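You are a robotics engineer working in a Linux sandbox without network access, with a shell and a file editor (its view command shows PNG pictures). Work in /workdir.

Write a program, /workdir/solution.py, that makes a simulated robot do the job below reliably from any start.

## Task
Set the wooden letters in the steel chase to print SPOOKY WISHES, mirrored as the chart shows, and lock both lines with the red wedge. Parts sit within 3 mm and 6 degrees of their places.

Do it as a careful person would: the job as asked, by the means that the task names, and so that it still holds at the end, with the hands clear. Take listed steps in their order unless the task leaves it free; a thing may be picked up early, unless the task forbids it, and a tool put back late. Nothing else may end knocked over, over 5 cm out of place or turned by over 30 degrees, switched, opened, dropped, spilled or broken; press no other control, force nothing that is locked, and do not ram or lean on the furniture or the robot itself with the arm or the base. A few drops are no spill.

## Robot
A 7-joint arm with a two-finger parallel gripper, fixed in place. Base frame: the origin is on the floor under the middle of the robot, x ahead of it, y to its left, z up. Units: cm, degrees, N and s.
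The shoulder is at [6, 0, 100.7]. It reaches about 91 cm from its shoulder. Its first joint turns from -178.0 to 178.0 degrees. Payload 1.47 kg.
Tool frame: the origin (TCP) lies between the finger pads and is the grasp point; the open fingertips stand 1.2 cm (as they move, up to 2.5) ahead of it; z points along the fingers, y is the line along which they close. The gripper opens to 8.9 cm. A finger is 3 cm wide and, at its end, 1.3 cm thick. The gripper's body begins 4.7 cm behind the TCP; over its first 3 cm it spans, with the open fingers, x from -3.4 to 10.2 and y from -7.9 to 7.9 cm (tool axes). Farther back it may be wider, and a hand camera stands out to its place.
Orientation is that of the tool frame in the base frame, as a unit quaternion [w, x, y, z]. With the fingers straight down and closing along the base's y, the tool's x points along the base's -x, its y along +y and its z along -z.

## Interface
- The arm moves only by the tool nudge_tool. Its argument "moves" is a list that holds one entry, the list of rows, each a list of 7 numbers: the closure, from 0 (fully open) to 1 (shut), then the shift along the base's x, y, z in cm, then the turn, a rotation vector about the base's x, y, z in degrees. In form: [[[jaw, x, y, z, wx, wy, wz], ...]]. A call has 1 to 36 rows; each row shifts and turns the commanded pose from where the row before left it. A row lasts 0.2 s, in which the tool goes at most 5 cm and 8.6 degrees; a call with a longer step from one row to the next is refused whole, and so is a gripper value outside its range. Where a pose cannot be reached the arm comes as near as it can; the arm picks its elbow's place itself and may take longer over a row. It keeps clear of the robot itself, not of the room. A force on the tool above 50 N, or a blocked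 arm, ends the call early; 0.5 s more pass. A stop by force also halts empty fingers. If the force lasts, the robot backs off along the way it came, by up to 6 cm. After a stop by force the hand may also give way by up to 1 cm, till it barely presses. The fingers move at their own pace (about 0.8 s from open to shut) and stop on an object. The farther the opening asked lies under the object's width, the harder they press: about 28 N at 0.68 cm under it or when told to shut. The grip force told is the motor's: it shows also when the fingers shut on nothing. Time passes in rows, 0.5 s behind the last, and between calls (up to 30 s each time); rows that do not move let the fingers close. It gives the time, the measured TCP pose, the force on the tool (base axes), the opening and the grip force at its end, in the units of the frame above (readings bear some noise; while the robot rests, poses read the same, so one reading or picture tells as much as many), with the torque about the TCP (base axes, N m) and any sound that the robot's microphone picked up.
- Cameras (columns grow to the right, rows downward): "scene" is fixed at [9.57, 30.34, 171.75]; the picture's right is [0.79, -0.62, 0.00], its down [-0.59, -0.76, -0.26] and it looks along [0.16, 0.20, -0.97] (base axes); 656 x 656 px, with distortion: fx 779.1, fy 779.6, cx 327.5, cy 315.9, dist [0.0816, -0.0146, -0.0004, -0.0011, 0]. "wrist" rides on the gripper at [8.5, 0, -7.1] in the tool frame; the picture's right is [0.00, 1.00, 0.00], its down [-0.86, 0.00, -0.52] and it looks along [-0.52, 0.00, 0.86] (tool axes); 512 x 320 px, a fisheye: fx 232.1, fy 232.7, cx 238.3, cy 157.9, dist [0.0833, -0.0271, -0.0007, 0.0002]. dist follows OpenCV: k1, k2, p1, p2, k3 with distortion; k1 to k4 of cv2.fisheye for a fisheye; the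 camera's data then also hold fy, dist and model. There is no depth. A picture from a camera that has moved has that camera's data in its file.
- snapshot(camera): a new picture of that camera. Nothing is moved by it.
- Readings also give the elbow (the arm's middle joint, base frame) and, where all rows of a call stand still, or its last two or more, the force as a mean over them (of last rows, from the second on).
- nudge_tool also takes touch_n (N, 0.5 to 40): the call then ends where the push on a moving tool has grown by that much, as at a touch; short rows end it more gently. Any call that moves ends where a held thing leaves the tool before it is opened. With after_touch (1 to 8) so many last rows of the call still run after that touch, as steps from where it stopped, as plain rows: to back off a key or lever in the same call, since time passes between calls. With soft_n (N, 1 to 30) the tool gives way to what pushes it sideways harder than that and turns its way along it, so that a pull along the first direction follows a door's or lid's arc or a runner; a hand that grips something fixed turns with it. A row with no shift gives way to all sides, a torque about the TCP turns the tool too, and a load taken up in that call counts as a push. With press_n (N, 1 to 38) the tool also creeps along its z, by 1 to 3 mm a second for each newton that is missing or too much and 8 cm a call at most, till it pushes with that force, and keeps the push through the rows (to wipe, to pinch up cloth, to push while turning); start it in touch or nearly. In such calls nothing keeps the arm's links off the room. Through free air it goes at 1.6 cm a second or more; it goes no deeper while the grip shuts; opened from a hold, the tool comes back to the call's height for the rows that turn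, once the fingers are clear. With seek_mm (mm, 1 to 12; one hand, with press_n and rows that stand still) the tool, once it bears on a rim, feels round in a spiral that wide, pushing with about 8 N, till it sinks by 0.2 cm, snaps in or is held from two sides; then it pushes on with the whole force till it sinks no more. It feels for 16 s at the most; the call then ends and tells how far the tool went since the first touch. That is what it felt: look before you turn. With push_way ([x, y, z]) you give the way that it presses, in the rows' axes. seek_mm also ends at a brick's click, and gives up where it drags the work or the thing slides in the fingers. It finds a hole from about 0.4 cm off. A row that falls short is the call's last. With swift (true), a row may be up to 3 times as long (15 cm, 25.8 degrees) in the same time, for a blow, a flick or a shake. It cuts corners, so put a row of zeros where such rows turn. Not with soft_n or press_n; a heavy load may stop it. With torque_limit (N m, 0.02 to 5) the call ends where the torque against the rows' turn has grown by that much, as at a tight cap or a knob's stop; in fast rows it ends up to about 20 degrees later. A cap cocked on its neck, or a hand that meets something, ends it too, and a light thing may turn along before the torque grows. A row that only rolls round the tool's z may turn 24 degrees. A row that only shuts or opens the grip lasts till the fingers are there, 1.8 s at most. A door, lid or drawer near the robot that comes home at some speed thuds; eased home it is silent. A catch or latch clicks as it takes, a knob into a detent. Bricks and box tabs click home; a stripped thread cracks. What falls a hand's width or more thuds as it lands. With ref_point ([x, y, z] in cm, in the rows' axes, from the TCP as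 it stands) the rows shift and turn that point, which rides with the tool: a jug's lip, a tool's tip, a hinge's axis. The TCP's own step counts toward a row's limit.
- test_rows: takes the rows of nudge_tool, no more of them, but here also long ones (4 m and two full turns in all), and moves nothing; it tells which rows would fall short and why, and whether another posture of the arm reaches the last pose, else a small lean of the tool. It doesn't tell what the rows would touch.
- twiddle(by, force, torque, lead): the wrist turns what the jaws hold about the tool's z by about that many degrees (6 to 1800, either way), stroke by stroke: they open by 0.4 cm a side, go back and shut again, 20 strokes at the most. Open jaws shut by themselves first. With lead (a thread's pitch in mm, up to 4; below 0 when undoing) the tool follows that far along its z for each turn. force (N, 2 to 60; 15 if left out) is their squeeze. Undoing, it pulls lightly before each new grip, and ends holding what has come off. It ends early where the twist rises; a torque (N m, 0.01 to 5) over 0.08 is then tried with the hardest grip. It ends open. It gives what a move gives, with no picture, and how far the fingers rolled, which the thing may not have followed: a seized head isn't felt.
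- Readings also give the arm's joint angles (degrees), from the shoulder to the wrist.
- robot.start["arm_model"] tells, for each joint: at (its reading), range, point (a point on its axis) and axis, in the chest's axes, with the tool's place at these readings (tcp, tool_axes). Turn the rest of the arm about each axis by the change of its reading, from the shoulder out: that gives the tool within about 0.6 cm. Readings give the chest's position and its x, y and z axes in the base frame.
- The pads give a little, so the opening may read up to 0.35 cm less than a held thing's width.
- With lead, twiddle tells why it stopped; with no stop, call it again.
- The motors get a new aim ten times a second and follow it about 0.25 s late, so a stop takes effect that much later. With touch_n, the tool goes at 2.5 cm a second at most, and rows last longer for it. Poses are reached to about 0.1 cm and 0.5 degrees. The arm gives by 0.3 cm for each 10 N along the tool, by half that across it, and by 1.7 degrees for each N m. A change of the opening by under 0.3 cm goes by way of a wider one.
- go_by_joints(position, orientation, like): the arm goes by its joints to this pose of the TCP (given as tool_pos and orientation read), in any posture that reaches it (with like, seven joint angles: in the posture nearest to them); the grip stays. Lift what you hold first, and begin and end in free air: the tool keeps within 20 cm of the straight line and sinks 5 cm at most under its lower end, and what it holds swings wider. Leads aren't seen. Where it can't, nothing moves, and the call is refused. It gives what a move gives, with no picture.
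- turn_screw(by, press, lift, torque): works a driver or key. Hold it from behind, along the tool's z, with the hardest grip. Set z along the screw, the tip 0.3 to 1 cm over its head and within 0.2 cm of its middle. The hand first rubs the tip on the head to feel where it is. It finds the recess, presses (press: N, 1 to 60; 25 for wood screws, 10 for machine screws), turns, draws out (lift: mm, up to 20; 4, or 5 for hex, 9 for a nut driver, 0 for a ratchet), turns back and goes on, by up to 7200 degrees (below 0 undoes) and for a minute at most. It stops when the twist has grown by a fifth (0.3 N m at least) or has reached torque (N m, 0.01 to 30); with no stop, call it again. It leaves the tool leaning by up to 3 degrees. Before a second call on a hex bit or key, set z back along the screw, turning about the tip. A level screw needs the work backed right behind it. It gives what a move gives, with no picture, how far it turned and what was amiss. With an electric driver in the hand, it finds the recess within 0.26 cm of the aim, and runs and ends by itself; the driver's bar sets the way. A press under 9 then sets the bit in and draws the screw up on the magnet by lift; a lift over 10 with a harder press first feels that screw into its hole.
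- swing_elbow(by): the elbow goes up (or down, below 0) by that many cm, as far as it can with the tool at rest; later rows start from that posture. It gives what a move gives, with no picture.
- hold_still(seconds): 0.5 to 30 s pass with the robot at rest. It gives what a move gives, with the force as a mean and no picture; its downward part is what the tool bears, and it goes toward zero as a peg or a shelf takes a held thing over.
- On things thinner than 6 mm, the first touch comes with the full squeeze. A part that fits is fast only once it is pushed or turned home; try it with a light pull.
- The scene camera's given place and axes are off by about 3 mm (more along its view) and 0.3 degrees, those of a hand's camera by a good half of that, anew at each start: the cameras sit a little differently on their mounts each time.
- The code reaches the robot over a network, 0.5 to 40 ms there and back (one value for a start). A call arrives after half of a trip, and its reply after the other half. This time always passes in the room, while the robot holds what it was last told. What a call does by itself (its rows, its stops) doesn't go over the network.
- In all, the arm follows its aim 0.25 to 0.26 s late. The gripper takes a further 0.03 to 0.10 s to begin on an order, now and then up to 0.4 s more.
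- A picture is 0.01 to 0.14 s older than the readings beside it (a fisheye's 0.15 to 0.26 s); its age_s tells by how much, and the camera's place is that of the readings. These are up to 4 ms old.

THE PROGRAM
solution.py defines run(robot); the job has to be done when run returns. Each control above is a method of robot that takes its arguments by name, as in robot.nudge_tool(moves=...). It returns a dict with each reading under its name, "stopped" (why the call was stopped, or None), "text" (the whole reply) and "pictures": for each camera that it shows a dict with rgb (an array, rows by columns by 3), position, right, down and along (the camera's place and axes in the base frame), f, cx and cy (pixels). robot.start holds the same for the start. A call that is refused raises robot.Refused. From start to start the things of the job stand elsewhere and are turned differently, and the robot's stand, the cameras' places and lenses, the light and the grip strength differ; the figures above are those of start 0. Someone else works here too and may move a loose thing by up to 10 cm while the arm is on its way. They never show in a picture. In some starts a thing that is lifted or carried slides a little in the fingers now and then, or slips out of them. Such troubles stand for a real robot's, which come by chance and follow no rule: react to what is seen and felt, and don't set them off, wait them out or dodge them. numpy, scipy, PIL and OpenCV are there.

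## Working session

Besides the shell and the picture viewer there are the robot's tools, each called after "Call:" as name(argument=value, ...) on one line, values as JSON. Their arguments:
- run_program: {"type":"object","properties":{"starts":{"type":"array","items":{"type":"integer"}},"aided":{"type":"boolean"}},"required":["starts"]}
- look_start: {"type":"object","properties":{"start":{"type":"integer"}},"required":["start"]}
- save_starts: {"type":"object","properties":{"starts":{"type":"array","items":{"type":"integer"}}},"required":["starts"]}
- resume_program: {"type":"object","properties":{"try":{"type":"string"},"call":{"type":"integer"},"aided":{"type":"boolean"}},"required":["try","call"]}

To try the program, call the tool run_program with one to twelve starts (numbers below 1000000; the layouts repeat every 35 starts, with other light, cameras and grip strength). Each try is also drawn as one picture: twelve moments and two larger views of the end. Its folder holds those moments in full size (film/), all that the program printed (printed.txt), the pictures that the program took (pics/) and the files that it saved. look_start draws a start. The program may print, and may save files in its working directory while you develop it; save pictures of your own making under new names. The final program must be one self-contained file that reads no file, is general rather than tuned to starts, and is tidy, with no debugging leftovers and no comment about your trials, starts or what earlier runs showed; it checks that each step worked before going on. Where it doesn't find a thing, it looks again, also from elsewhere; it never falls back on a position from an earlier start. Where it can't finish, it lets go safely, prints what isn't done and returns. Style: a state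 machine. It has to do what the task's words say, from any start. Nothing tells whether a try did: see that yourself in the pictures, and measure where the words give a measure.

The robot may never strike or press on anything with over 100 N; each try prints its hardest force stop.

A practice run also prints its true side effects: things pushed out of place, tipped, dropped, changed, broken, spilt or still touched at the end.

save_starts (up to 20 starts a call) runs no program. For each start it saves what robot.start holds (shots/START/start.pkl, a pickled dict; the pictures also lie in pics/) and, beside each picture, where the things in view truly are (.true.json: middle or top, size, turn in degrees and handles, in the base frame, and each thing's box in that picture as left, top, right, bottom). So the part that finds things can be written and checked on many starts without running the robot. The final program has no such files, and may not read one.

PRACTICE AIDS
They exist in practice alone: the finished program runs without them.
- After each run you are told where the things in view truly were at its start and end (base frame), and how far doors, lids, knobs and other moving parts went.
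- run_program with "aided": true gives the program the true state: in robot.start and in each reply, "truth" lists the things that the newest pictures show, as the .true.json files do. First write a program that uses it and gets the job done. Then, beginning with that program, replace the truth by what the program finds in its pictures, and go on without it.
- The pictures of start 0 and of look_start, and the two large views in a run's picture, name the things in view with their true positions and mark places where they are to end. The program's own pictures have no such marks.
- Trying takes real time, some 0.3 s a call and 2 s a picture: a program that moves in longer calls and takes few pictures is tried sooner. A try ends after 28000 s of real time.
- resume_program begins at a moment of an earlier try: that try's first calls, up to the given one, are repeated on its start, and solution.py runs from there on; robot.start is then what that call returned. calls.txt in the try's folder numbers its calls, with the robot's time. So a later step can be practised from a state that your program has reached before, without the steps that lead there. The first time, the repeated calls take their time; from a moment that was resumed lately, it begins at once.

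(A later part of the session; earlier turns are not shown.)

```bash
cd /workdir && ls && wc -l src/* && cat src/a_geom* src/b_things*
```

```text
__pycache__
a.txt
b.txt
blk0.pkl
build.sh
cam.py
e1.py
ed.py
exp
f1.py
f2.py
f3.py
f4.py
f5.py
f6.py
final.py
fitgeo.py
fix010.pkl
g2.py
g3.py
gly0.pkl
gridfit.py
held.py
lay.py
lg.sh
lib0.py
m.png
mkglyph.py
mkstate.py
mont.py
mount010.pkl
pics
ref0.pkl
runs
s_samples.pkl
seat.pkl
shots
show.sh
solution.py
src
src_015
src_019
src_022
stand0.pkl
stand1.pkl
start0
t.py
t1.py
t10.py
t11.py
t12.py
t13.py
t14.py
t15.py
t16.py
t17.py
t18.py
t2.py
t3.py
t4.py
t5.py
t6.py
t7.py
t8.py
t9.py
tp.pkl
tv.py
v
vv.py
world010.pkl
  189 src/a_geom.py
  170 src/b_things.py
  211 src/c_view.py
   66 src/d_find.py
   94 src/d_letters.py
  148 src/d_loose.py
  151 src/e_arm.py
  163 src/f_bench.py
  299 src/f_plan.py
  437 src/g_job.py
 1928 total
import functools
import heapq
import itertools
from collections import Counter
from dataclasses import dataclass

import cv2
import numpy as np
from scipy import ndimage, optimize
from scipy.spatial import ConvexHull
from scipy.spatial.transform import Rotation

# ---------------------------------------------------------------- geometry

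X, Y, Z = np.eye(3)


def pose(p=(0, 0, 0), rotation=None):
    T = np.eye(4)
    T[:3, 3] = p
    if rotation is not None:
        T[:3, :3] = rotation
    return T


def spin(vector):
    """The turn by a rotation vector in degrees, as a pose."""
    return pose(rotation=Rotation.from_rotvec(np.radians(vector)).as_matrix())


def level(p, yaw):
    return pose(p) @ spin(Z * yaw)


def raised(T, by):
    return pose(Z * by) @ T


def inv(T):
    return pose(-T[:3, :3].T @ T[:3, 3], T[:3, :3].T)


def carry(T, points):
    return np.asarray(points, float) @ T[:3, :3].T + T[:3, 3]


def turn_of(T):
    return Rotation.from_matrix(T[:3, :3]).as_rotvec(degrees=True)


def yaw_of(T):
    """The heading of a pose whose y axis is about level."""
    return np.degrees(np.arctan2(-T[0, 1], T[1, 1]))


def wrap(angle, period=360.0):
    return (angle + period / 2) % period - period / 2


def tilt_of(T):
    return np.degrees(np.arccos(np.clip(T[2, 2], -1, 1)))


def apart(A, B):
    """The distance and the angle between two poses."""
    return np.linalg.norm(A[:3, 3] - B[:3, 3]), np.linalg.norm(turn_of(inv(A) @ B))


def unit(v):
    return v / (np.linalg.norm(v, axis=-1, keepdims=True) + 1e-12)


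def nearest_axis(direction):
    index = abs(direction).argmax()
    return np.eye(3)[index] * np.sign(direction[index])


def grid(xs, ys, z, step):
    """Level points that fill a rectangle, as rows by columns by 3."""
    axes = [(lo + hi) / 2 + step * (np.arange(n) - (n - 1) / 2)
            for lo, hi in (xs, ys) for n in [int((hi - lo) / step) + 1]]
    x, y = np.meshgrid(*axes)
    return np.stack([x, y, np.full_like(x, z)], -1)


def patch(xs, ys, z, step):
    return grid(xs, ys, z, step).reshape(-1, 3)


def read(image, pixels):
    """An image's values at these pixels; 0 outside it."""
    return ndimage.map_coordinates(image, [pixels[..., 1], pixels[..., 0]], output=np.float32, order=1)


class Solid:
    """A convex body of one material."""

    def __init__(self, corners, material):
        hull = ConvexHull(corners)
        self.corners = hull.points[hull.vertices]
        self.planes = np.unique(hull.equations.round(6), axis=0)
        self.material = material

    def material_at(self, points):
        return self.material

    def entry(self, origin, rays):
        """How far each ray runs before it enters the body (inf: it misses)."""
        speed = rays @ self.planes[:, :3].T
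        gap = self.planes[:, :3] @ origin + self.planes[:, 3]
        t = -gap / np.where(abs(speed) < 1e-9, 1e-9, speed)
        inward = speed <= -1e-9
        near = np.where(inward, t, -np.inf).max(-1)
        far = np.where(inward, np.inf, t).min(-1)
        return np.where((near < far) & (far > 0), near, np.inf)

    def surface(self, step):
        """Points about a step apart all over the body."""
        points = []
        for triangle in self.corners[ConvexHull(self.corners).simplices]:
            count = int(np.linalg.norm(triangle - np.roll(triangle, 1, 0), axis=1).max() / step * 1.5) + 1
            points += [np.array([i, j, count - i - j]) @ triangle / count
                       for i in range(count + 1) for j in range(count + 1 - i)]
        cells = np.unique(np.floor(np.array(points) / step), axis=0, return_index=True)[1]
        return np.r_[self.corners, np.array(points)[cells]]

    def outline(self, eye, step):
        """Points on the silhouette seen from eye, and the outward direction at each."""
        middle = self.corners.mean(0)
        sight = unit(self.corners - eye)
        ahead = unit(sight.mean(0))
        side = unit(np.cross(ahead, np.eye(3)[abs(ahead).argmin()]))
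        flat = sight @ np.c_[side, np.cross(ahead, side)] / np.maximum(sight @ ahead, 0.02)[:, None]
        ring = self.corners[cv2.convexHull(flat.astype(np.float32), returnPoints=False).ravel()]
        points, outward = [np.zeros((0, 3))], [np.zeros((0, 3))]
        for a, b in zip(ring, np.roll(ring, -1, 0)):
            count = int(np.linalg.norm(b - a) / step)
            if count:
                normal = unit(np.cross(b - a, a - eye))
                points.append(a + (b - a) * (np.arange(count)[:, None] + 0.5) / count)
                outward.append(np.tile(normal * np.sign(normal @ (a - middle)), (count, 1)))
        return np.concatenate(points), np.concatenate(outward)


def box(xs, ys, zs, material, bevel=0.0):
    corners = np.array(list(itertools.product(xs, ys, zs)), float)
    if bevel:
        inward = bevel * np.sign(corners.mean(0) - corners)
        corners = np.concatenate([corners + inward * (1 - axis) for axis in np.eye(3)])
    return Solid(corners, material)


def placed(T, solids):
    return [(T, solid) for solid in solids]


def cast(scene, eye, targets):
    """The material and distance of the first solid on the way from eye through each target."""
    rays = unit(targets - eye)
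    depth = np.full(len(rays), np.inf)
    material = np.full(len(rays), "", dtype="U8")
    for T, solid in scene:
        own_eye, own_rays = carry(inv(T), eye), rays @ T[:3, :3]
        t = solid.entry(own_eye, own_rays)
        first = t < depth
        material[first], depth[first] = solid.material_at(own_eye + own_rays[first] * t[first, None]), t[first]
    return material, depth


class Obstacles:
    """Placed solids on the bench, made ready for many questions of distance."""

    def __init__(self, scene):
        corners = [carry(T, solid.corners) for T, solid in scene]
        self.low = np.reshape([points.min(0) for points in corners], (-1, 3))
        self.high = np.reshape([points.max(0) for points in corners], (-1, 3))
        self.planes = [solid.planes @ inv(T) for T, solid in scene]

    def distance(self, points, enough=1.5):
        """How far the points stay from the solids, up to enough; below 0 inside one."""
        near = ((self.low < points.max(0) + enough) & (self.high > points.min(0) - enough)).all(1)
        gaps = [(points @ self.planes[k][:, :3].T + self.planes[k][:, 3]).max(1).min() for k in np.flatnonzero(near)]
        return min([enough, *gaps])

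    def clearance(self, points, enough=1.5):
        """The same, with the bench as one more solid."""
        return min(self.distance(points, enough), points[:, 2].min() - BENCH_HEIGHT)


# ---------------------------------------------------------------- the things on the bench

BENCH_HEIGHT = 75.0

# The chase's frame: x towards the closed end, y towards the upper line, z up from the mat.
BACK = 19.0  # behind this line the desk's own things stand
LINES = ((2.35, "SPOOKY"), (-2.35, "WISHES"))
HALF_LENGTH, HALF_WIDTH, WALL, BAR = 6.99, 3.8, 1.3, 0.9
BED, RIM = 0.5, 1.65
HOLDER_FLOOR = 0.4
WEDGE_PLACE = pose([-6.17, 0, BED])

# A block's frame: at the middle of its foot, x across the letter, y towards its head.
WIDTHS = dict(S=1.8, P=1.96, O=2.12, K=2.27, Y=2.03, W=3.1, I=1.33, H=2.37, E=1.89)
BODY, SHOULDER, TYPE_HIGH = 2.8, 2.15, 2.3
WEDGE = "wedge"
EITHER_WAY = ("O", "I", "H", WEDGE)  # the same after half a turn

# The raised, mirrored letters as seen from above, in hundredths of a cm.
OUTLINES = {
    "S": "-68,98 -51,110 -26,117 2,118 33,115 55,103 69,81 75,51 71,17 55,-7 33,-22 8,-36 -2,-47 "
         "0,-58 9,-61 18,-56 22,-44 73,-44 73,-101 52,-111 27,-116 -1,-118 -31,-113 -56,-98 "
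         "-72,-74 -77,-44 -71,-11 -53,13 -28,29 -3,40 4,49 1,58 -9,60 -18,56 -22,46 -68,46",
    "P": "83,116 83,68 70,68 70,-66 84,-66 84,-116 -16,-116 -16,-66 2,-66 2,-23 -32,-22 -57,-13 "
         "-76,6 -84,31 -84,62 -75,92 -56,110 -27,116 / 2,68 2,19 -7,20 -16,28 -18,45 -16,60 -8,67",
    "O": "25,116 58,107 81,82 90,35 90,-35 81,-82 58,-107 25,-116 -25,-116 -58,-107 -81,-82 "
         "-90,-35 -90,35 -81,82 -58,107 -25,116 / 8,63 16,48 16,-48 8,-63 -8,-63 -16,-48 -16,48 "
         "-8,63",
    "K": "-96,116 -6,116 -6,68 -14,68 21,29 21,68 8,68 8,116 98,116 98,67 85,67 85,-67 97,-67 "
         "97,-118 7,-118 7,-67 18,-67 18,-32 8,-32 -34,-118 -99,-118 -99,-67 -82,-65 -43,24 -84,68 "
         "-96,68",
    "Y": "-87,117 -18,117 -18,68 -22,68 -7,21 8,68 1,68 1,117 86,117 86,69 77,69 32,-37 32,-62 "
         "43,-62 43,-117 -43,-117 -43,-62 -31,-62 -31,-37 -74,69 -87,69",
    "W": "-141,117 -65,117 -65,66 -69,66 -61,-6 -41,117 28,117 48,-6 59,66 50,66 50,117 140,117 "
         "140,66 128,66 93,-117 23,-117 -2,11 -26,-117 -96,-117 -131,66 -141,66",
    "I": "52,116 52,67 38,67 38,-67 52,-67 52,-116 -52,-116 -52,-67 -38,-67 -38,67 -52,67 -52,116",
    "H": "17,20 17,66 5,66 5,116 104,116 104,68 92,68 92,-68 104,-68 104,-116 5,-116 5,-69 17,-69 "
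         "17,-19 -17,-19 -17,-69 -5,-69 -5,-116 -104,-116 -104,-68 -92,-68 -92,68 -104,68 -104,116 "
         "-5,116 -5,66 -17,66 -17,20",
    "E": "-79,116 79,116 79,68 67,68 67,-63 79,-63 79,-117 -79,-117 -79,-21 -26,-21 -26,-63 3,-63 "
         "3,-13 -18,-13 -18,21 3,21 3,69 -26,69 -26,27 -79,27",
}
GLYPHS = {letter: [np.array([pair.split(",") for pair in ring.split()], float) / 100
                   for ring in rings.split("/")] for letter, rings in OUTLINES.items()}
CANVAS = grid((-2.4, 2.4), (-2.4, 2.4), TYPE_HIGH, 0.04)


@functools.cache
def glyph_image(letter):
    """A letter's ink on CANVAS."""
    fine = np.zeros((4 * len(CANVAS),) * 2, np.uint8)
    rings = [np.int32(np.rint((ring - CANVAS[0, 0, :2]) * 100 + 1.5)) for ring in GLYPHS[letter]]
    return cv2.resize(np.float32(cv2.fillPoly(fine, rings, 1)), CANVAS.shape[:2], interpolation=cv2.INTER_AREA)


class Block(Solid):
    """A wooden block with its letter on top."""

    def __init__(self, letter):
        half = WIDTHS[letter] / 2
        super().__init__(box((-half, half), (-BODY / 2, BODY / 2), (0, SHOULDER), "wood", 0.05).corners, "wood")
        self.letter = letter

    def material_at(self, points):
        inked = read(glyph_image(self.letter), (points - CANVAS[0, 0]) / 0.04) > 0.5
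        return np.where(inked & (points[:, 2] > SHOULDER - 0.02), "ink", "wood")


def chase_shape():
    long, wide = HALF_LENGTH + WALL, HALF_WIDTH + WALL
    walls = [((-long, long), (side * HALF_WIDTH, side * wide)) for side in (-1, 1)]
    walls += [((side * HALF_LENGTH, side * long), (-wide, wide)) for side in (-1, 1)]
    walls.append(((-5.17, long), (-BAR, BAR)))
    bed = box((-long + 0.3, long - 0.3), (-wide + 0.3, wide - 0.3), (0, BED), "bed")
    return [bed] + [box(xs, ys, (0, RIM), "steel", 0.09) for xs, ys in walls]


def wedge_shape():
    """The wedge's frame: at the middle of its foot, x across it, y along it."""
    rings = ((0.31, 3.42, 0.0), (0.79, 3.7, 0.8), (0.79, 3.7, 2.2))
    body = [(i * x, j * y, z) for x, y, z in rings for i in (-1, 1) for j in (-1, 1)]
    return [Solid(body, "red"), box((-0.6, 0.6), (-1.8, 1.8), (2.2, 4.0), "red", 0.08)]


SHAPES = {WEDGE: wedge_shape(), **{letter: [Block(letter)] for letter in WIDTHS}}
CHASE = chase_shape()
HOLDER = [box(xs, ys, (0, 1.7), "wood") for side in (-1, 1)
          for xs, ys in (((side * 0.95, side * 1.95), (-4.95, 4.95)), ((-1.95, 1.95), (side * 3.95, side * 4.95)))]
HOLDER.append(box((-1.5, 1.5), (-4.5, 4.5), (0, HOLDER_FLOOR), "wood"))

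ON_CHART = ("card", "slate")
CHART_FACE = pose([0, -3.65, 0]) @ spin(X * 69)
CHART = [
    Solid([(x, y, z) for x in (-13, 13) for y, z in ((-3.65, 0), (2.6, 16.3), (3, 16.3), (4.5, 0))], "card"),
    Solid(carry(CHART_FACE, list(itertools.product((-10.68, 10.68), (1.4, 14.44), (0, 0.03)))), "slate"),
]


# ---------------------------------------------------------------- the hand (tool frame)

WIDEST, PAD, FINGER = 8.9, 1.5, 1.3
MOUNT = pose([8.48, 0, -7.05]) @ spin(Y * -31.1) @ spin(Z * 90)  # the hand camera's nominal place


def down(p, yaw, pitch=0.0):
    """A tool pose with the fingers down; a positive pitch raises the camera."""
    return level(p, yaw) @ spin(Y * 180) @ spin(Y * pitch)


def finger_tip(opening):
    """How far the tips stand ahead of the tool's origin: the fingers swing on links."""
    return np.sqrt(5.5 ** 2 - (opening / 2 - 0.92) ** 2) - 3.05


def mirrored(half_width, profile, material):
    """A left and a right body with this profile in y and z."""
    return [Solid([(x, side * y, z) for x in (-half_width, half_width) for y, z in profile], material)
            for side in (-1, 1)]


def pad_shape(opening):
    """The fingers' pads as the hand camera sees them."""
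    inner, tip = opening / 2, finger_tip(opening) - 0.05
    profile = ((0, 0.06), (0.2, 0), (0.74, 0), (0, 3.7), (0.92, 3.7))
    return mirrored(PAD - 0.05, [(inner + y, tip - back) for y, back in profile], "finger")


def plate_shape(opening):
    """The plates that the pads are screwed to."""
    inner, tip = opening / 2, finger_tip(opening)
    return mirrored(1.15, list(itertools.product((inner + 0.3, inner + 1.6), (tip - 4, tip - 1.25))), "link")


def link_shape(opening):
    """What carries the fingers, as far as the hand camera sees it."""
    inner, tip = opening / 2, finger_tip(opening)
    moving = ((inner - 0.3, tip - 3.3), (inner + 2.0, tip - 3.3), (inner + 3.7, tip - 5.6), (inner - 0.3, -5))
    outer = ((5.2, -9.0), (8.4, -7.4), (8.4, -6.0), (7.6, -4.4), (6.5, -4.4))
    return [box((-2.6, 2.6), (-5.3, 5.3), (-9, -4.4), "link")] + mirrored(1.8, moving, "link") + mirrored(1.0, outer, "link")


@functools.cache
def hand_shape(opening):
    return pad_shape(opening) + plate_shape(opening) + link_shape(opening)


@functools.cache
def wrist_points():
    """Points on the gripper's body, the camera with its bracket, and the wrist."""
    barrel = [(5 * np.cos(a), 5 * np.sin(a), z) for a in np.radians(range(0, 360, 30)) for z in (-12, -30)]
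    solids = [box((-3.5, 3.5), (-5.3, 5.3), (-12, -6), "link"), box((-5.4, -3), (-3, 3), (-12.5, -7.5), "link"),
              box((6.8, 10.2), (-1.5, 1.5), (-9.2, -5.3), "link"), box((3, 8), (-1, 1), (-12, -7.5), "link")]
    return np.concatenate([solid.surface(1.2) for solid in solids] + [Solid(barrel, "link").surface(2.0)])


@functools.cache
def hand_points(tenths):
    """Points on the fingers and on the rest of the hand, at an opening in tenths of a cm."""
    opening = tenths / 10
    inner, tip = opening / 2, finger_tip(opening)
    bulk = mirrored(PAD, list(itertools.product((inner, inner + FINGER), (tip - 3.3, tip))), "finger")
    fingers = np.concatenate([solid.surface(0.3) for solid in bulk + plate_shape(opening)])
    links = np.concatenate([solid.surface(1.0) for solid in link_shape(opening)])
    return fingers[fingers[:, 2] > tip - 3], np.r_[links, wrist_points()]


def hand_at(T, opening):
    return [carry(T, points) for points in hand_points(round(opening * 10))]
```

```bash
cd /workdir && cat src/e_arm* src/f_bench*
```

```text
# ---------------------------------------------------------------- the arm

ARM_ROOT = np.array([6.0, 0.0, 100.7])
WRIST_BACK, WRIST_REACH, ROLL_LIMIT = 24.7, 71.4, 157.0


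class Trouble(Exception):
    """A step did not go as planned."""


def wrist_of(T):
    return carry(T, -Z * WRIST_BACK) - ARM_ROOT


def bearing_of(offset):
    return np.degrees(np.arctan2(offset[1], offset[0]))


def roll_of(T):
    """About where the last joint stands at a tool pose, with the elbow up."""
    forearm = (unit(wrist_of(T) * [1, 1, 0]) - 0.25 * Z) @ T[:3, :3]
    return -bearing_of(forearm)


def strain(T):
    """What a tool pose costs the arm: 0 with ease, infinite out of reach."""
    stretch, roll = np.linalg.norm(wrist_of(T)), abs(roll_of(T))
    if stretch > WRIST_REACH or roll > ROLL_LIMIT:
        return np.inf
    return 0.8 * ramp(stretch, WRIST_REACH - 2, WRIST_REACH) + 0.6 * ramp(roll, 125, ROLL_LIMIT)


def outlook(bearing, pitch):
    """A tool pose high over the bench, with the camera outwards."""
    return level(ARM_ROOT, bearing) @ down([40, 0, 6], 180, pitch)


def swing_between(A, B):
    """The turn about the vertical from one tool pose to another, the way round that the last joint allows."""
    way = roll_of(A) - roll_of(B) + wrap(bearing_of(wrist_of(B)) - bearing_of(wrist_of(A)))
    return way + wrap(yaw_of(B) - yaw_of(A) - way)


def leg(A, B, step, turn_step=8.0):
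    """Poses from A (left out) to B in a straight line."""
    swing = swing_between(A, B)
    lean, shift = turn_of(inv(A) @ spin(-Z * swing) @ B), B[:3, 3] - A[:3, 3]
    count = int(max(np.linalg.norm(shift) / step, (abs(swing) + np.linalg.norm(lean)) / turn_step)) + 1
    return [level(A[:3, 3] + share * shift, share * swing) @ pose(rotation=A[:3, :3]) @ spin(share * lean)
            for share in np.arange(1, count + 1) / count]


class Arm:
    """The robot, with the pose that it is told (aim) and the one that it reports (tool)."""

    def __init__(self, robot):
        self.robot = robot
        self.note(robot.start)
        self.take_over()
        self.jaw = max(0.0, 1 - self.opening / WIDEST)
        self.mount_errors = []

    def note(self, reply):
        w, *vector = reply["orientation"]
        self.tool = pose(reply["tool_pos"], Rotation.from_quat([*vector, w]).as_matrix())
        self.opening, self.joints = reply["opening"], reply["joint angles"]
        self.force = np.array(reply.get("mean force", reply["ft_force"]))

    def take_over(self):
        """Aims from where the tool is; doubt is how much of the next miss at rest goes into the aim."""
        self.aim, self.doubt = self.tool, 0.8

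    def rows(self, poses):
        return [[self.jaw, *(B[:3, 3] - A[:3, 3]).tolist(), *turn_of(B @ inv(A)).tolist()]
                for A, B in zip([self.aim] + poses, poses)]

    def can_reach(self, stops):
        poses = [T for A, B in zip([self.aim] + stops, stops) for T in leg(A, B, 40, 60)]
        return "would fall short" not in self.robot.test_rows(moves=[self.rows(poses[:36])])

    def follow(self, poses, **guard):
        """Runs through the poses; tells whether the tool got to the last one."""
        for first in range(0, len(poses), 36):
            batch = poses[first:first + 36]
            reply = self.robot.nudge_tool(moves=[self.rows(batch)], **guard)
            self.note(reply)
            if reply["stopped"] or "out of reach" in reply["text"]:
                self.take_over()
                return False
            self.aim = batch[-1]
        return True

    def move(self, *stops, step=4.0, rest=2):
        """Goes through free air, halting briefly at each stop."""
        poses = [T for A, B in zip((self.aim, *stops), stops) if max(apart(A, B)) > 0.01
                 for T in leg(A, B, step) + [B]]
        if not self.follow(poses + [stops[-1]] * rest):
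            raise Trouble("the arm was stopped on its way")
        if rest:
            miss = inv(self.aim) @ self.tool
            self.aim = self.aim @ pose(self.doubt * miss[:3, 3]) @ spin(self.doubt * turn_of(miss))
            self.doubt = max(0.15, self.doubt / 2)

    def feel(self, goal, touch, step=0.2):
        """Goes slowly to the goal or till it touches; gives how far short it ends."""
        way = unit(goal[:3, 3] - self.aim[:3, 3])
        self.follow(leg(self.aim, goal, step), touch_n=touch)
        return (goal[:3, 3] - self.tool[:3, 3]) @ way

    def seek(self):
        """Feels round on a rim for the opening, and presses down into it."""
        self.note(self.robot.nudge_tool(moves=[self.rows([self.aim])], press_n=8, seek_mm=4, push_way=[0, 0, -1]))
        self.take_over()

    def grip(self, opening):
        self.jaw = float(np.clip(1 - opening / WIDEST, 0, 1))
        self.follow([self.aim])

    def holds(self):
        """Whether something keeps the fingers from closing as far as they are told."""
        return self.opening > (1 - self.jaw) * WIDEST + 0.3

    @property
    def bent_back(self):
        """Whether the wrist is bent the other way than roll_of counts on."""
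        return self.joints[5] < -20

    def elbow_up(self, T):
        """Goes by the joints to a pose high over the bench, in the posture that roll_of counts on."""
        x, y, z, w = Rotation.from_matrix(T[:3, :3]).as_quat().tolist()
        like = [float(bearing_of(wrist_of(T))), -15, 0, 115, 0, 60, float(roll_of(T))]
        self.note(self.robot.go_by_joints(position=T[:3, 3].tolist(), orientation=[w, x, y, z], like=like))
        self.take_over()

    def look(self, empty=True):
        """A view from the hand camera. The first ones with empty fingers tell how the camera really sits."""
        picture = self.robot.snapshot(camera="wrist")["pictures"]["wrist"]
        tool = pose((self.tool + camera_of(picture) @ inv(MOUNT))[:3, 3] / 2, self.tool[:3, :3])
        view = View(picture, tool @ MOUNT, tool, self.opening)
        if empty and len(self.mount_errors) < 12:
            hand, view.hand = view.hand, [(T, solid) for T, solid in view.hand if solid.material != "finger"]
            seen, share = fit([view], tool, pad_shape(self.opening), (0.3, 0.3, 0.3, 0, 0, 0), axes=tool,
                              reaches=(7, 5, 3, 2))
            view.hand = hand
            if share > 0.55:
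                self.mount_errors.append((inv(seen) @ tool)[:3, 3])
        if self.mount_errors:
            view.camera = tool @ pose(np.median(self.mount_errors, 0)) @ MOUNT
        return view


# ---------------------------------------------------------------- what is known of the bench

@dataclass(eq=False)
class Part:
    name: str
    pose: np.ndarray
    trust: float = 0.0
    handled: bool = False
    studied: bool = False  # an S looks much the same after half a turn, so its way up is found with care

    def revise(self, name, T):
        """Takes a new reading, but keeps the way up of an S that has been studied and not moved since."""
        turn = wrap(yaw_of(T) - yaw_of(self.pose))
        self.studied &= name == self.name and abs(wrap(turn, 180)) < 20 and apart(T, self.pose)[0] < 1
        self.name, self.pose = name, T @ spin(Z * 180) if self.studied and abs(turn) > 90 else T

    @property
    def middle(self):
        return carry(self.pose, middle_of(self.name))

    @property
    def upright(self):
        return tilt_of(self.pose) < 5

    @property
    def on_mat(self):
        return self.upright and self.pose[2, 3] < BENCH_HEIGHT + 0.2


class Bench:
    """Where the fixtures and the parts are, as far as the pictures have shown."""

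    def __init__(self):
        self.chase = self.chart = self.holder = None
        self.loose, self.lines, self.wedge = [], ([], []), None
        self.disturbed = False  # since something went wrong, a part may lie on another thing or lean on it

    def fixtures(self):
        return [(T, solid) for T, solids in ((self.chase, CHASE), (self.chart, CHART), (self.holder, HOLDER))
                if T is not None for solid in solids]

    def set_parts(self):
        return self.lines[0] + self.lines[1] + [self.wedge] * (self.wedge is not None)

    def scene(self, *without):
        return self.fixtures() + [(part.pose, solid) for part in self.loose + self.set_parts() if part not in without
                                  for solid in SHAPES[part.name]]

    def local(self, points):
        return carry(inv(self.chase), points)

    def intrusion(self, points):
        """How far these points reach in among the desk's own things, which are taller farther back."""
        _, back, height = self.local(points).T
        return max(0.0, np.max(back - BACK - 5 * ramp(height, 10.5, 11.5) - 20 * ramp(height, 32, 36)))

    def wanted(self):
        """The names of the parts that can go in next, each with its line."""
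        letters = {word[len(done)]: line for line, ((_, word), done) in enumerate(zip(LINES, self.lines))
                   if len(done) < len(word)}
        return letters or ({} if self.wedge else {WEDGE: None})

    def missing(self):
        """The names of the parts that are still needed and not known."""
        needed = Counter("".join(word[len(done):] for (_, word), done in zip(LINES, self.lines)))
        needed[WEDGE] = self.wedge is None
        return list((needed - Counter(part.name for part in self.loose)).elements())

    def line_end(self, line):
        """How far along the chase a line is still free."""
        if not self.lines[line]:
            return HALF_LENGTH
        last = self.lines[line][-1]
        return self.local(last.pose[:3, 3])[0] - WIDTHS[last.name] / 2

    def slack(self, line):
        """The sum of the gaps in a line."""
        return HALF_LENGTH - sum(WIDTHS[part.name] for part in self.lines[line]) - self.line_end(line)

    def in_line(self, line, along):
        return self.chase @ pose([along, LINES[line][0], BED])

    def shows(self, view, part):
        """Whether a part would lie open and near enough in this view."""
        top = part.middle + Z * 0.8
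        offset = view.eye - top
        open_ = view.sample(view.clear(placed(self.chart, CHART)), top + patch((-1, 1), (-1, 1), 0, 1.0))
        return open_.mean() > 0.85 and np.linalg.norm(offset) < 40 and unit(offset)[2] > 0.5

    def sunk(self, name, T):
        """Whether a part in this pose would stand inside a fixture."""
        return Obstacles(self.fixtures()).distance(carry(T, 0.6 * points_of(name) + 0.3 * Z)) < 0

    def on_the_mat(self, view):
        """The letters that a view shows standing on the mat."""
        span, clear = min(32.0, 1.5 * (view.eye[2] - BENCH_HEIGHT)), view.clear(placed(self.chart, CHART))
        for score, letter, T in find_letters(view, clear, np.r_[view.eye[:2], BENCH_HEIGHT], span):
            if self.local(T[:3, 3])[1] < BACK + 8 and not self.sunk(letter, T):
                yield score, letter, T

    def in_the_chase(self, view):
        """The letters that a view shows standing in the free end of a line."""
        for score, letter, T in find_letters(view, view.clear(), carry(self.chase, Z * BED), HALF_LENGTH + 1):
            x, y, _ = self.local(T[:3, 3])
            if any(abs(y - at) < 0.4 and -HALF_LENGTH < x < self.line_end(line) for line, (at, _) in enumerate(LINES)):
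                yield score, letter, T

    def absorb(self, view, keep=None):
        """Brings the loose parts up to date with a view; the one to keep stays even if it doesn't show."""
        self.loose = [part for part in self.loose if part is keep or not self.shows(view, part)
                      or fills(view, part.name, part.pose, self.fixtures()) > 0.3]
        for score, letter, T in [*self.on_the_mat(view), *(self.in_the_chase(view) if self.disturbed else ())]:
            found = Part(letter, T, score - 0.004 * np.linalg.norm(view.eye - T[:3, 3]))
            rivals = [part for part in self.loose if part.upright and np.linalg.norm(part.middle - found.middle) < 1.5]
            if not self.credible(view, found, self.scene(*rivals)):
                continue
            if not rivals:
                self.loose.append(found)
            elif all(found.trust > min(part.trust, 0.82) for part in rivals):
                rivals[0].revise(found.name, found.pose)
                rivals[0].trust = found.trust
                self.loose = [part for part in self.loose if part not in rivals[1:]]

    def credible(self, view, found, others):
        """Tells a letter that stands where it seems to from one that leans, or lies on its side or on something."""
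        if fills(view, found.name, found.pose, others) < 0.65:
            return False
        gap = Obstacles(others).distance(carry(raised(found.pose, 0.3), points_of(found.name)))
        return not self.disturbed or gap > (0.8 if found.on_mat else -0.25) and stands(view, found.name, found.pose, others)

    def set(self, part, line):
        self.loose.remove(part)
        if line is None:
            self.wedge = part
        else:
            self.lines[line].append(part)

    def unset(self, part):
        """Forgets a part that is not in its place; what was set after it has to come out again."""
        later = [self.wedge] * (self.wedge not in (None, part))
        for parts in self.lines:
            if part in parts:
                later += parts[parts.index(part) + 1:]
                del parts[parts.index(part):]
        self.loose, self.wedge = [other for other in self.loose + later if other is not part], None

    def covered(self, view):
        """The places of the set letters that should be legible in this view and are not."""
        return [part.middle for part in self.lines[0] + self.lines[1]
                if self.shows(view, part) and np.linalg.norm(part.middle - view.eye) < 28
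                and match_letter(view, part.name, part.pose, -0.05)[1] < 0.6]

    def strays(self, views, colour):
        """The spots near the mat where these views show an unknown thing of this colour, or one on the set letters."""
        spots = []
        for view in reversed(views):
            for spot in stray_spots(view, colour, self.scene()) + (self.covered(view) if colour == "wood" else []):
                x, y, _ = self.local(spot)
                if -30 < x < 48 and -10 < y < BACK + 4 and all(np.linalg.norm(spot - other) > 3 for other in spots):
                    spots.append(spot)
        return spots
```

```bash
cd /workdir && cat src/f_plan*
```

```text
# ---------------------------------------------------------------- planning

PITCHES = (0, 10, -10, 20, -20, 30, -30, 45, 60)
STEEP, SLANTING = (22, 8, 35), (-8, -25)  # the tool's pitches for looking down and from the side
DEPTHS = (0.95, 0.55, 1.4)  # of the fingertips under the top of what they grip
RELEASE = 0.4  # how far the fingers open to let go
HOVER = 2.8  # above a place in the chase: clear of the letters that stand in it
APPROACH = 3.0  # above a grasp


@dataclass
class Grasp:
    tool: np.ndarray  # in the part's frame
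    width: float
    cost: float = 0.0

    @property
    def crosswise(self):
        """Whether the fingers close across the letter, so that one stands between it and the letter before."""
        return abs(self.tool[0, 1]) > 0.7


@dataclass
class Plan:
    """One part's way from where it lies to a goal: in the chase, or on the mat for a better grasp."""
    part: Part
    grasp: Grasp
    pick: np.ndarray
    goal: np.ndarray
    line: object = None
    final: bool = False
    opening: float = 0.0

    @property
    def place(self):
        """The tool's pose with the part at its goal."""
        return self.goal @ self.grasp.tool

    def starts_at(self, tool):
        distance, angle = apart(tool, raised(self.pick, APPROACH))
        return distance < 2.5 and angle < 25


@functools.cache
def grasps_on(name, up, by_corners):
    """The ways to grip a block, or the wedge's handle, from the side that is up: by faces or by corners."""
    corners, up, grasps = SHAPES[name][-1].corners, np.array(up), []
    first, second = [axis * np.ptp(corners, axis=0) for axis in (X, Y, Z) if not axis @ up]
    ways = (first + second, first - second) if by_corners else (first, second)
    for across in [sign * unit(way) for way in ways if name != WEDGE or not way[2] for sign in (1, -1)]:
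        frame = pose((corners.min(0) + corners.max(0)) / 2, np.column_stack([np.cross(across, up), across, up]))
        side, half, top = carry(inv(frame), corners).max(0)
        side = 0.5 if by_corners else side
        pad = np.array([(x, 0, finger_tip(2 * half) - back)
                        for x in np.linspace(-PAD, PAD, 30) for back in np.arange(0, 3, 0.1)])
        depths = DEPTHS if up[2] > 0 else (*DEPTHS, 2 * top - 0.6, 2 * top - 0.25)
        for pitch, depth in itertools.product(PITCHES, depths):
            x, _, z = carry(down([0, 0, 0], 0, pitch), pad).T
            height = top - depth - z.min()
            x = x[abs(z + height) < top]
            flush = (side - 0.1 - x.max(), 0.1 - side - x.min())
            for offset in (*flush, *np.linspace(-1, 1, 5 if up[2] > 0 else 9) - x.mean()):
                held = (x + offset)[abs(x + offset) < side]
                if len(held) > 30:
                    cost = abs(pitch) * (0.02 if pitch > 0 else 0.03) + 100 / len(held) + 0.6 * abs(held.mean())
                    grasps.append(Grasp(frame @ down([offset, 0, height], 0, pitch), 2 * half, cost))
    return grasps


def grasps_of(part, by_corners=False):
    return grasps_on(part.name, tuple(nearest_axis(part.pose[2, :3])), by_corners)


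def cheapest(options, extra, accept):
    """The accepted option of least cost; extra(option) adds to its given cost and is worked out on need."""
    queue = [(cost, index, False, option) for index, (cost, option) in enumerate(options) if np.isfinite(cost)]
    heapq.heapify(queue)
    while queue:
        cost, index, complete, option = heapq.heappop(queue)
        if complete and accept(option):
            return option
        if not complete and np.isfinite(cost := cost + extra(option)):
            heapq.heappush(queue, (cost, index, True, option))
    return None


class Planner:
    """Chooses grasps, goals, viewpoints and routes that the arm reaches and that keep the hand clear."""

    def __init__(self, arm, bench):
        self.arm, self.bench = arm, bench
        self.verdicts, self.failed, self.used = {}, [], []

    def reachable(self, *stops):
        """Asks the robot, once for all poses that are much alike."""
        key = tuple(np.rint(np.concatenate([np.r_[T[:3, 3] / 3, T[:3, :3].ravel() * 8] for T in (self.arm.aim, *stops)])))
        if key not in self.verdicts:
            self.verdicts[key] = self.arm.can_reach(list(stops))
        return self.verdicts[key]

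    def crowding(self, obstacles, T, opening, roomy=0.0):
        """What it costs that the hand stands so near other things; infinite where it would touch one."""
        fingers, body = hand_at(T, opening)
        near = obstacles.clearance(fingers)
        if near < 0.08:
            return np.inf
        far = obstacles.clearance(body)
        if far < 0.3:
            return np.inf
        return 4 * max(0.0, roomy - near) + 2 * max(0.0, 0.8 - far) + 3 * self.bench.intrusion(body)

    def entry(self, name, line, grasp):
        """Where a part so held goes down into the chase, how far the fingers jut out before it, and the room left."""
        if name == WEDGE:
            return self.bench.chase @ WEDGE_PLACE, 0.0, np.inf
        half, end, jut = WIDTHS[name] / 2, self.bench.line_end(line), 0.0
        if self.bench.lines[line]:
            fingers = hand_at(grasp.tool, grasp.width)[0]
            jut = fingers[fingers[:, 2] < TYPE_HIGH, 0].max(initial=half) - half
        room = end - jut - 2 * half + HALF_LENGTH
        return self.bench.in_line(line, end - jut - min(0.35, room / 2) - half), jut, room

    def pick_cost(self, plan, obstacles):
        """What the grasp costs where the part lies, and how far the fingers had best open for it."""
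        width = plan.grasp.width
        if obstacles.clearance(hand_at(plan.pick, width)[0]) < 0.08:
            return np.inf, width
        tried = 2.0 * sum(np.all(np.array(apart(plan.pick, T)) < (1.5, 12)) for T in self.failed)
        return min((self.crowding(obstacles, plan.pick, width + spare, 0.4) + 0.5 * (1.4 - spare) + tried, width + spare)
                   for spare in (1.4, 0.7))

    def choose(self, part, options, held=False):
        """The best of these plans for a part; one that is held already only has to get to its goal."""
        scene, picks = self.bench.scene(part), {}
        at_pick, at_goal = Obstacles(scene + placed(part.pose, SHAPES[part.name][:-1])), Obstacles(scene)

        def extra(plan):
            key = plan.pick.tobytes()
            if key not in picks:
                picks[key] = (0.0, plan.grasp.width) if held else self.pick_cost(plan, at_pick)
            cost, plan.opening = picks[key]
            opening = plan.grasp.width + RELEASE * (not (plan.final and plan.grasp.crosswise))
            return cost + self.crowding(at_goal, raised(plan.place, 0.1), opening) if np.isfinite(cost) else cost

        def accept(plan):
            there = [] if held else [raised(plan.pick, APPROACH), plan.pick, raised(plan.pick, APPROACH)]
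            return self.reachable(*there, raised(plan.place, HOVER), plan.place)

        def effort(plan):
            ready = held or plan.starts_at(self.arm.aim)
            return plan.grasp.cost + (0 if held else strain(plan.pick)) + strain(plan.place) + 0.7 * (not ready)

        return cheapest([(cost + effort(plan), plan) for cost, plan in options], extra, accept)

    def into_chase(self, part, line, choosy):
        """A plan that sets an upright part in its place; if choosy, only with a firm grasp and room to spare."""
        options = []
        for grasp in grasps_of(part) if part.upright else []:
            for turn in (0, 180) if part.name in EITHER_WAY else (0,):
                turned = Grasp(spin(Z * turn) @ grasp.tool, grasp.width, grasp.cost)
                goal, jut, room = self.entry(part.name, line, turned)
                delicate = room < 0.8 or grasp.crosswise and grasp.cost > 0.9
                if room > 0.15 and not (choosy and delicate):
                    cost = min(4 * jut, 1.5) + 0.5 * grasp.crosswise + 2 * delicate
                    options.append((cost, Plan(part, turned, part.pose @ grasp.tool, goal, line, True)))
        return self.choose(part, options)

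    def free_spots(self, part, count=3):
        """Roomy places on the mat, within easy reach and not far from the part."""
        spots = carry(self.bench.chase, patch((11, 33), (-4, 9.5), 0, 1.5))
        others, needed = Obstacles(self.bench.scene(part)), 6.0 if part.name == WEDGE else 4.5
        room = np.array([others.distance(spot[None] + Z, needed) for spot in spots])
        stretch = np.linalg.norm((spots - ARM_ROOT)[:, :2], axis=1)
        cost = needed - room + 0.3 * np.maximum(abs(stretch - 53) - 7, 0) + 0.02 * np.linalg.norm(spots - part.middle, axis=1)
        cost += sum(2 * (np.linalg.norm(spots - T[:3, 3], axis=1) < 4) for T in self.used)
        cost[room < needed - 2.3] = np.inf
        chosen = []
        while len(chosen) < count and np.isfinite(cost.min()):
            chosen.append((cost.min(), spots[cost.argmin()]))
            cost[np.linalg.norm(spots - chosen[-1][1], axis=1) < 4] = np.inf
        return chosen

    def onto_mat(self, part, held=None, righting=False, by_corners=False):
        """A plan that puts a part down in the open; righting turns it a quarter towards standing upright.

        A block may be let go a little short of that quarter: it sinks onto its face by itself.
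        """
        spots, options = self.free_spots(part), []
        up, shortfalls = nearest_axis(part.pose[2, :3]), (0,) if part.name == WEDGE else (0, 0.27)
        for grasp in [held] if held else grasps_of(part, by_corners):
            across, pick = nearest_axis(grasp.tool[:3, 1]), part.pose @ grasp.tool
            sides = [side for side in (np.cross(across, up), np.cross(up, across)) if side[2] > up[2]]
            for top in [unit(side + short * up) for side in sides for short in shortfalls] if righting else [up]:
                turn = pose(rotation=np.array([np.cross(across, top), across, top]))
                place = lying(part.name, turn, np.zeros(3)) @ grasp.tool
                lowest = min(points[:, 2].min() for points in hand_at(place, grasp.width))
                if lowest < 0.05 or tilt_of(place) < 118:
                    continue
                for (cost, spot), heading in itertools.product(spots, range(90, 271, 45)):
                    goal = level(spot, bearing_of(spot - ARM_ROOT) + heading) @ place @ inv(grasp.tool)
                    swing = abs(wrap(yaw_of(goal @ grasp.tool) - yaw_of(pick)))
                    cost += swing / 400 + abs(heading - 180) / 200 + 2 * max(0.0, 0.3 - lowest)
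                    options.append((cost, Plan(part, grasp, pick, goal)))
        return self.choose(part, options, held is not None)

    def ways_for(self, part):
        """Straight into the chase if that can be done; else upright, or to a better place, on the mat."""
        wanted = self.bench.wanted()
        if part.name in wanted:
            yield self.into_chase(part, wanted[part.name], choosy=not part.handled)
        if tilt_of(part.pose) > 45:
            yield self.onto_mat(part, righting=True)
        yield self.onto_mat(part)
        yield self.onto_mat(part, by_corners=True)

    def plan_for(self, part):
        """The first way that keeps the hand off the desk's own things, else the one that comes least near them."""
        risks = []
        for plan in filter(None, self.ways_for(part)):
            risk = self.bench.intrusion(hand_at(plan.pick, plan.opening)[1])
            if risk < 0.3:
                return plan
            risks.append((risk, plan))
        return min(risks, key=lambda item: item[0])[1] if risks else None

    def push(self, part):
        """The tool's pose behind a letter in the chase, to push it along with shut fingers; or None."""
        obstacles, options = Obstacles(self.bench.scene(part)), []
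        for grasp in grasps_of(part):
            fingers = hand_at(grasp.tool, 0)[0]
            lead = fingers[fingers[:, 2] < TYPE_HIGH, 0].max(initial=-np.inf)
            if np.isfinite(lead):
                T = part.pose @ pose([-WIDTHS[part.name] / 2 - lead - 0.4, 0, 0.1]) @ grasp.tool
                options.append((grasp.cost + strain(T) + apart(T, self.arm.aim)[1] / 100, T))
        ahead = pose(self.bench.chase[:3, 0] * 2)
        return cheapest(options, lambda T: self.crowding(obstacles, T, 0) + self.crowding(obstacles, ahead @ T, 0),
                        lambda T: self.reachable(raised(T, HOVER), T, ahead @ T))

    def viewpoint(self, point, distance, unlike, pitches):
        """A tool pose whose camera has a point in plain sight, from another side than the eyes in unlike; or None."""
        obstacles, options = Obstacles(self.bench.scene()), []
        for turn, pitch in itertools.product(range(0, 360, 30), pitches):
            T = down([0, 0, 0], yaw_of(self.bench.chase) + turn, pitch)
            sight = T[:3, :3] @ unit(Z - 0.4 * X)
            T[:3, 3] = point - distance * sight - T[:3, :3] @ MOUNT[:3, 3]
            cost = strain(T) + abs(swing_between(self.arm.aim, T)) / 150 + abs(pitch - 22) / 25
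            cost += sum(8 * max(0.0, 1 - np.linalg.norm(unit(point - eye) - sight)) for eye in unlike)
            options.append((cost, T))

        def extra(T):
            fingers, body = hand_at(T, self.arm.opening)
            eye = carry(T, MOUNT[:3, 3])
            hidden = cast(placed(self.bench.chart, CHART), eye, point[None])[1][0] < distance
            tight = min(obstacles.clearance(fingers), obstacles.clearance(body)) < 1.5
            return np.inf if hidden or tight or self.bench.intrusion(body) > 0.3 else 0.0

        return cheapest(options, extra, self.reachable)

    def route(self, goal, part=None, grasp=None):
        """The stops on a short, clear way from where the tool is to the goal, with the part that it holds."""
        start, obstacles = self.arm.aim, Obstacles(self.bench.scene(part))
        load = [] if grasp is None else [carry(inv(grasp.tool), points_of(part.name))]
        along, back = self.bench.chase[:3, :2].T

        def room(T):
            groups = hand_at(T, self.arm.opening) + [carry(T, points) for points in load]
            return min(obstacles.clearance(points) for points in groups), self.bench.intrusion(groups[1])

        ends, known = [(T, *room(T)) for T in (start, goal)], {}

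        def free(T, ease):
            """The hand keeps a cm off everything, or nearly as much as at an end of the way near that end."""
            near, intrusion = room(T)
            needed, allowed = 1.0, 0.0
            for end, near_there, intrusion_there in ends:
                away = ease * np.dot(apart(T, end), (1, 0.15))
                needed, allowed = min(needed, near_there + away), max(allowed, intrusion_there + min(0, 1 - 2 * away))
            return near > needed - 0.08 and intrusion < allowed + 0.2

        def clear(A, B, ease):
            key = (A.tobytes(), B.tobytes(), ease)
            if key not in known:
                known[key] = all(free(T, ease) for T in leg(A, B, 1.2, 6)[::-1])
            return known[key]

        def asides(T):
            return [pose(shift) @ T for shift in (0 * X, 8 * along, -back * max(0.0, self.bench.local(T[:3, 3])[1] + 3))]

        ways = []
        for lift, A, B in itertools.product((0, 1.2, 2.5, 5, 9, 14, 20), asides(start), asides(goal)):
            high = [raised(T, max(start[2, 3], goal[2, 3]) + lift - T[2, 3]) for T in (start, A, B, goal)]
            ways += [[*high, goal], [A, *high[1:3], B, goal]]
        ways.sort(key=lambda stops: sum(apart(A, B)[0] for A, B in zip([start] + stops, stops)))
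        for ease, stops in itertools.product((0.15, 0.03), ways):
            if all(clear(A, B, ease) for A, B in zip([start] + stops, stops)) and self.reachable(*stops):
                return stops
        raise Trouble("there is no clear way for the hand")
```

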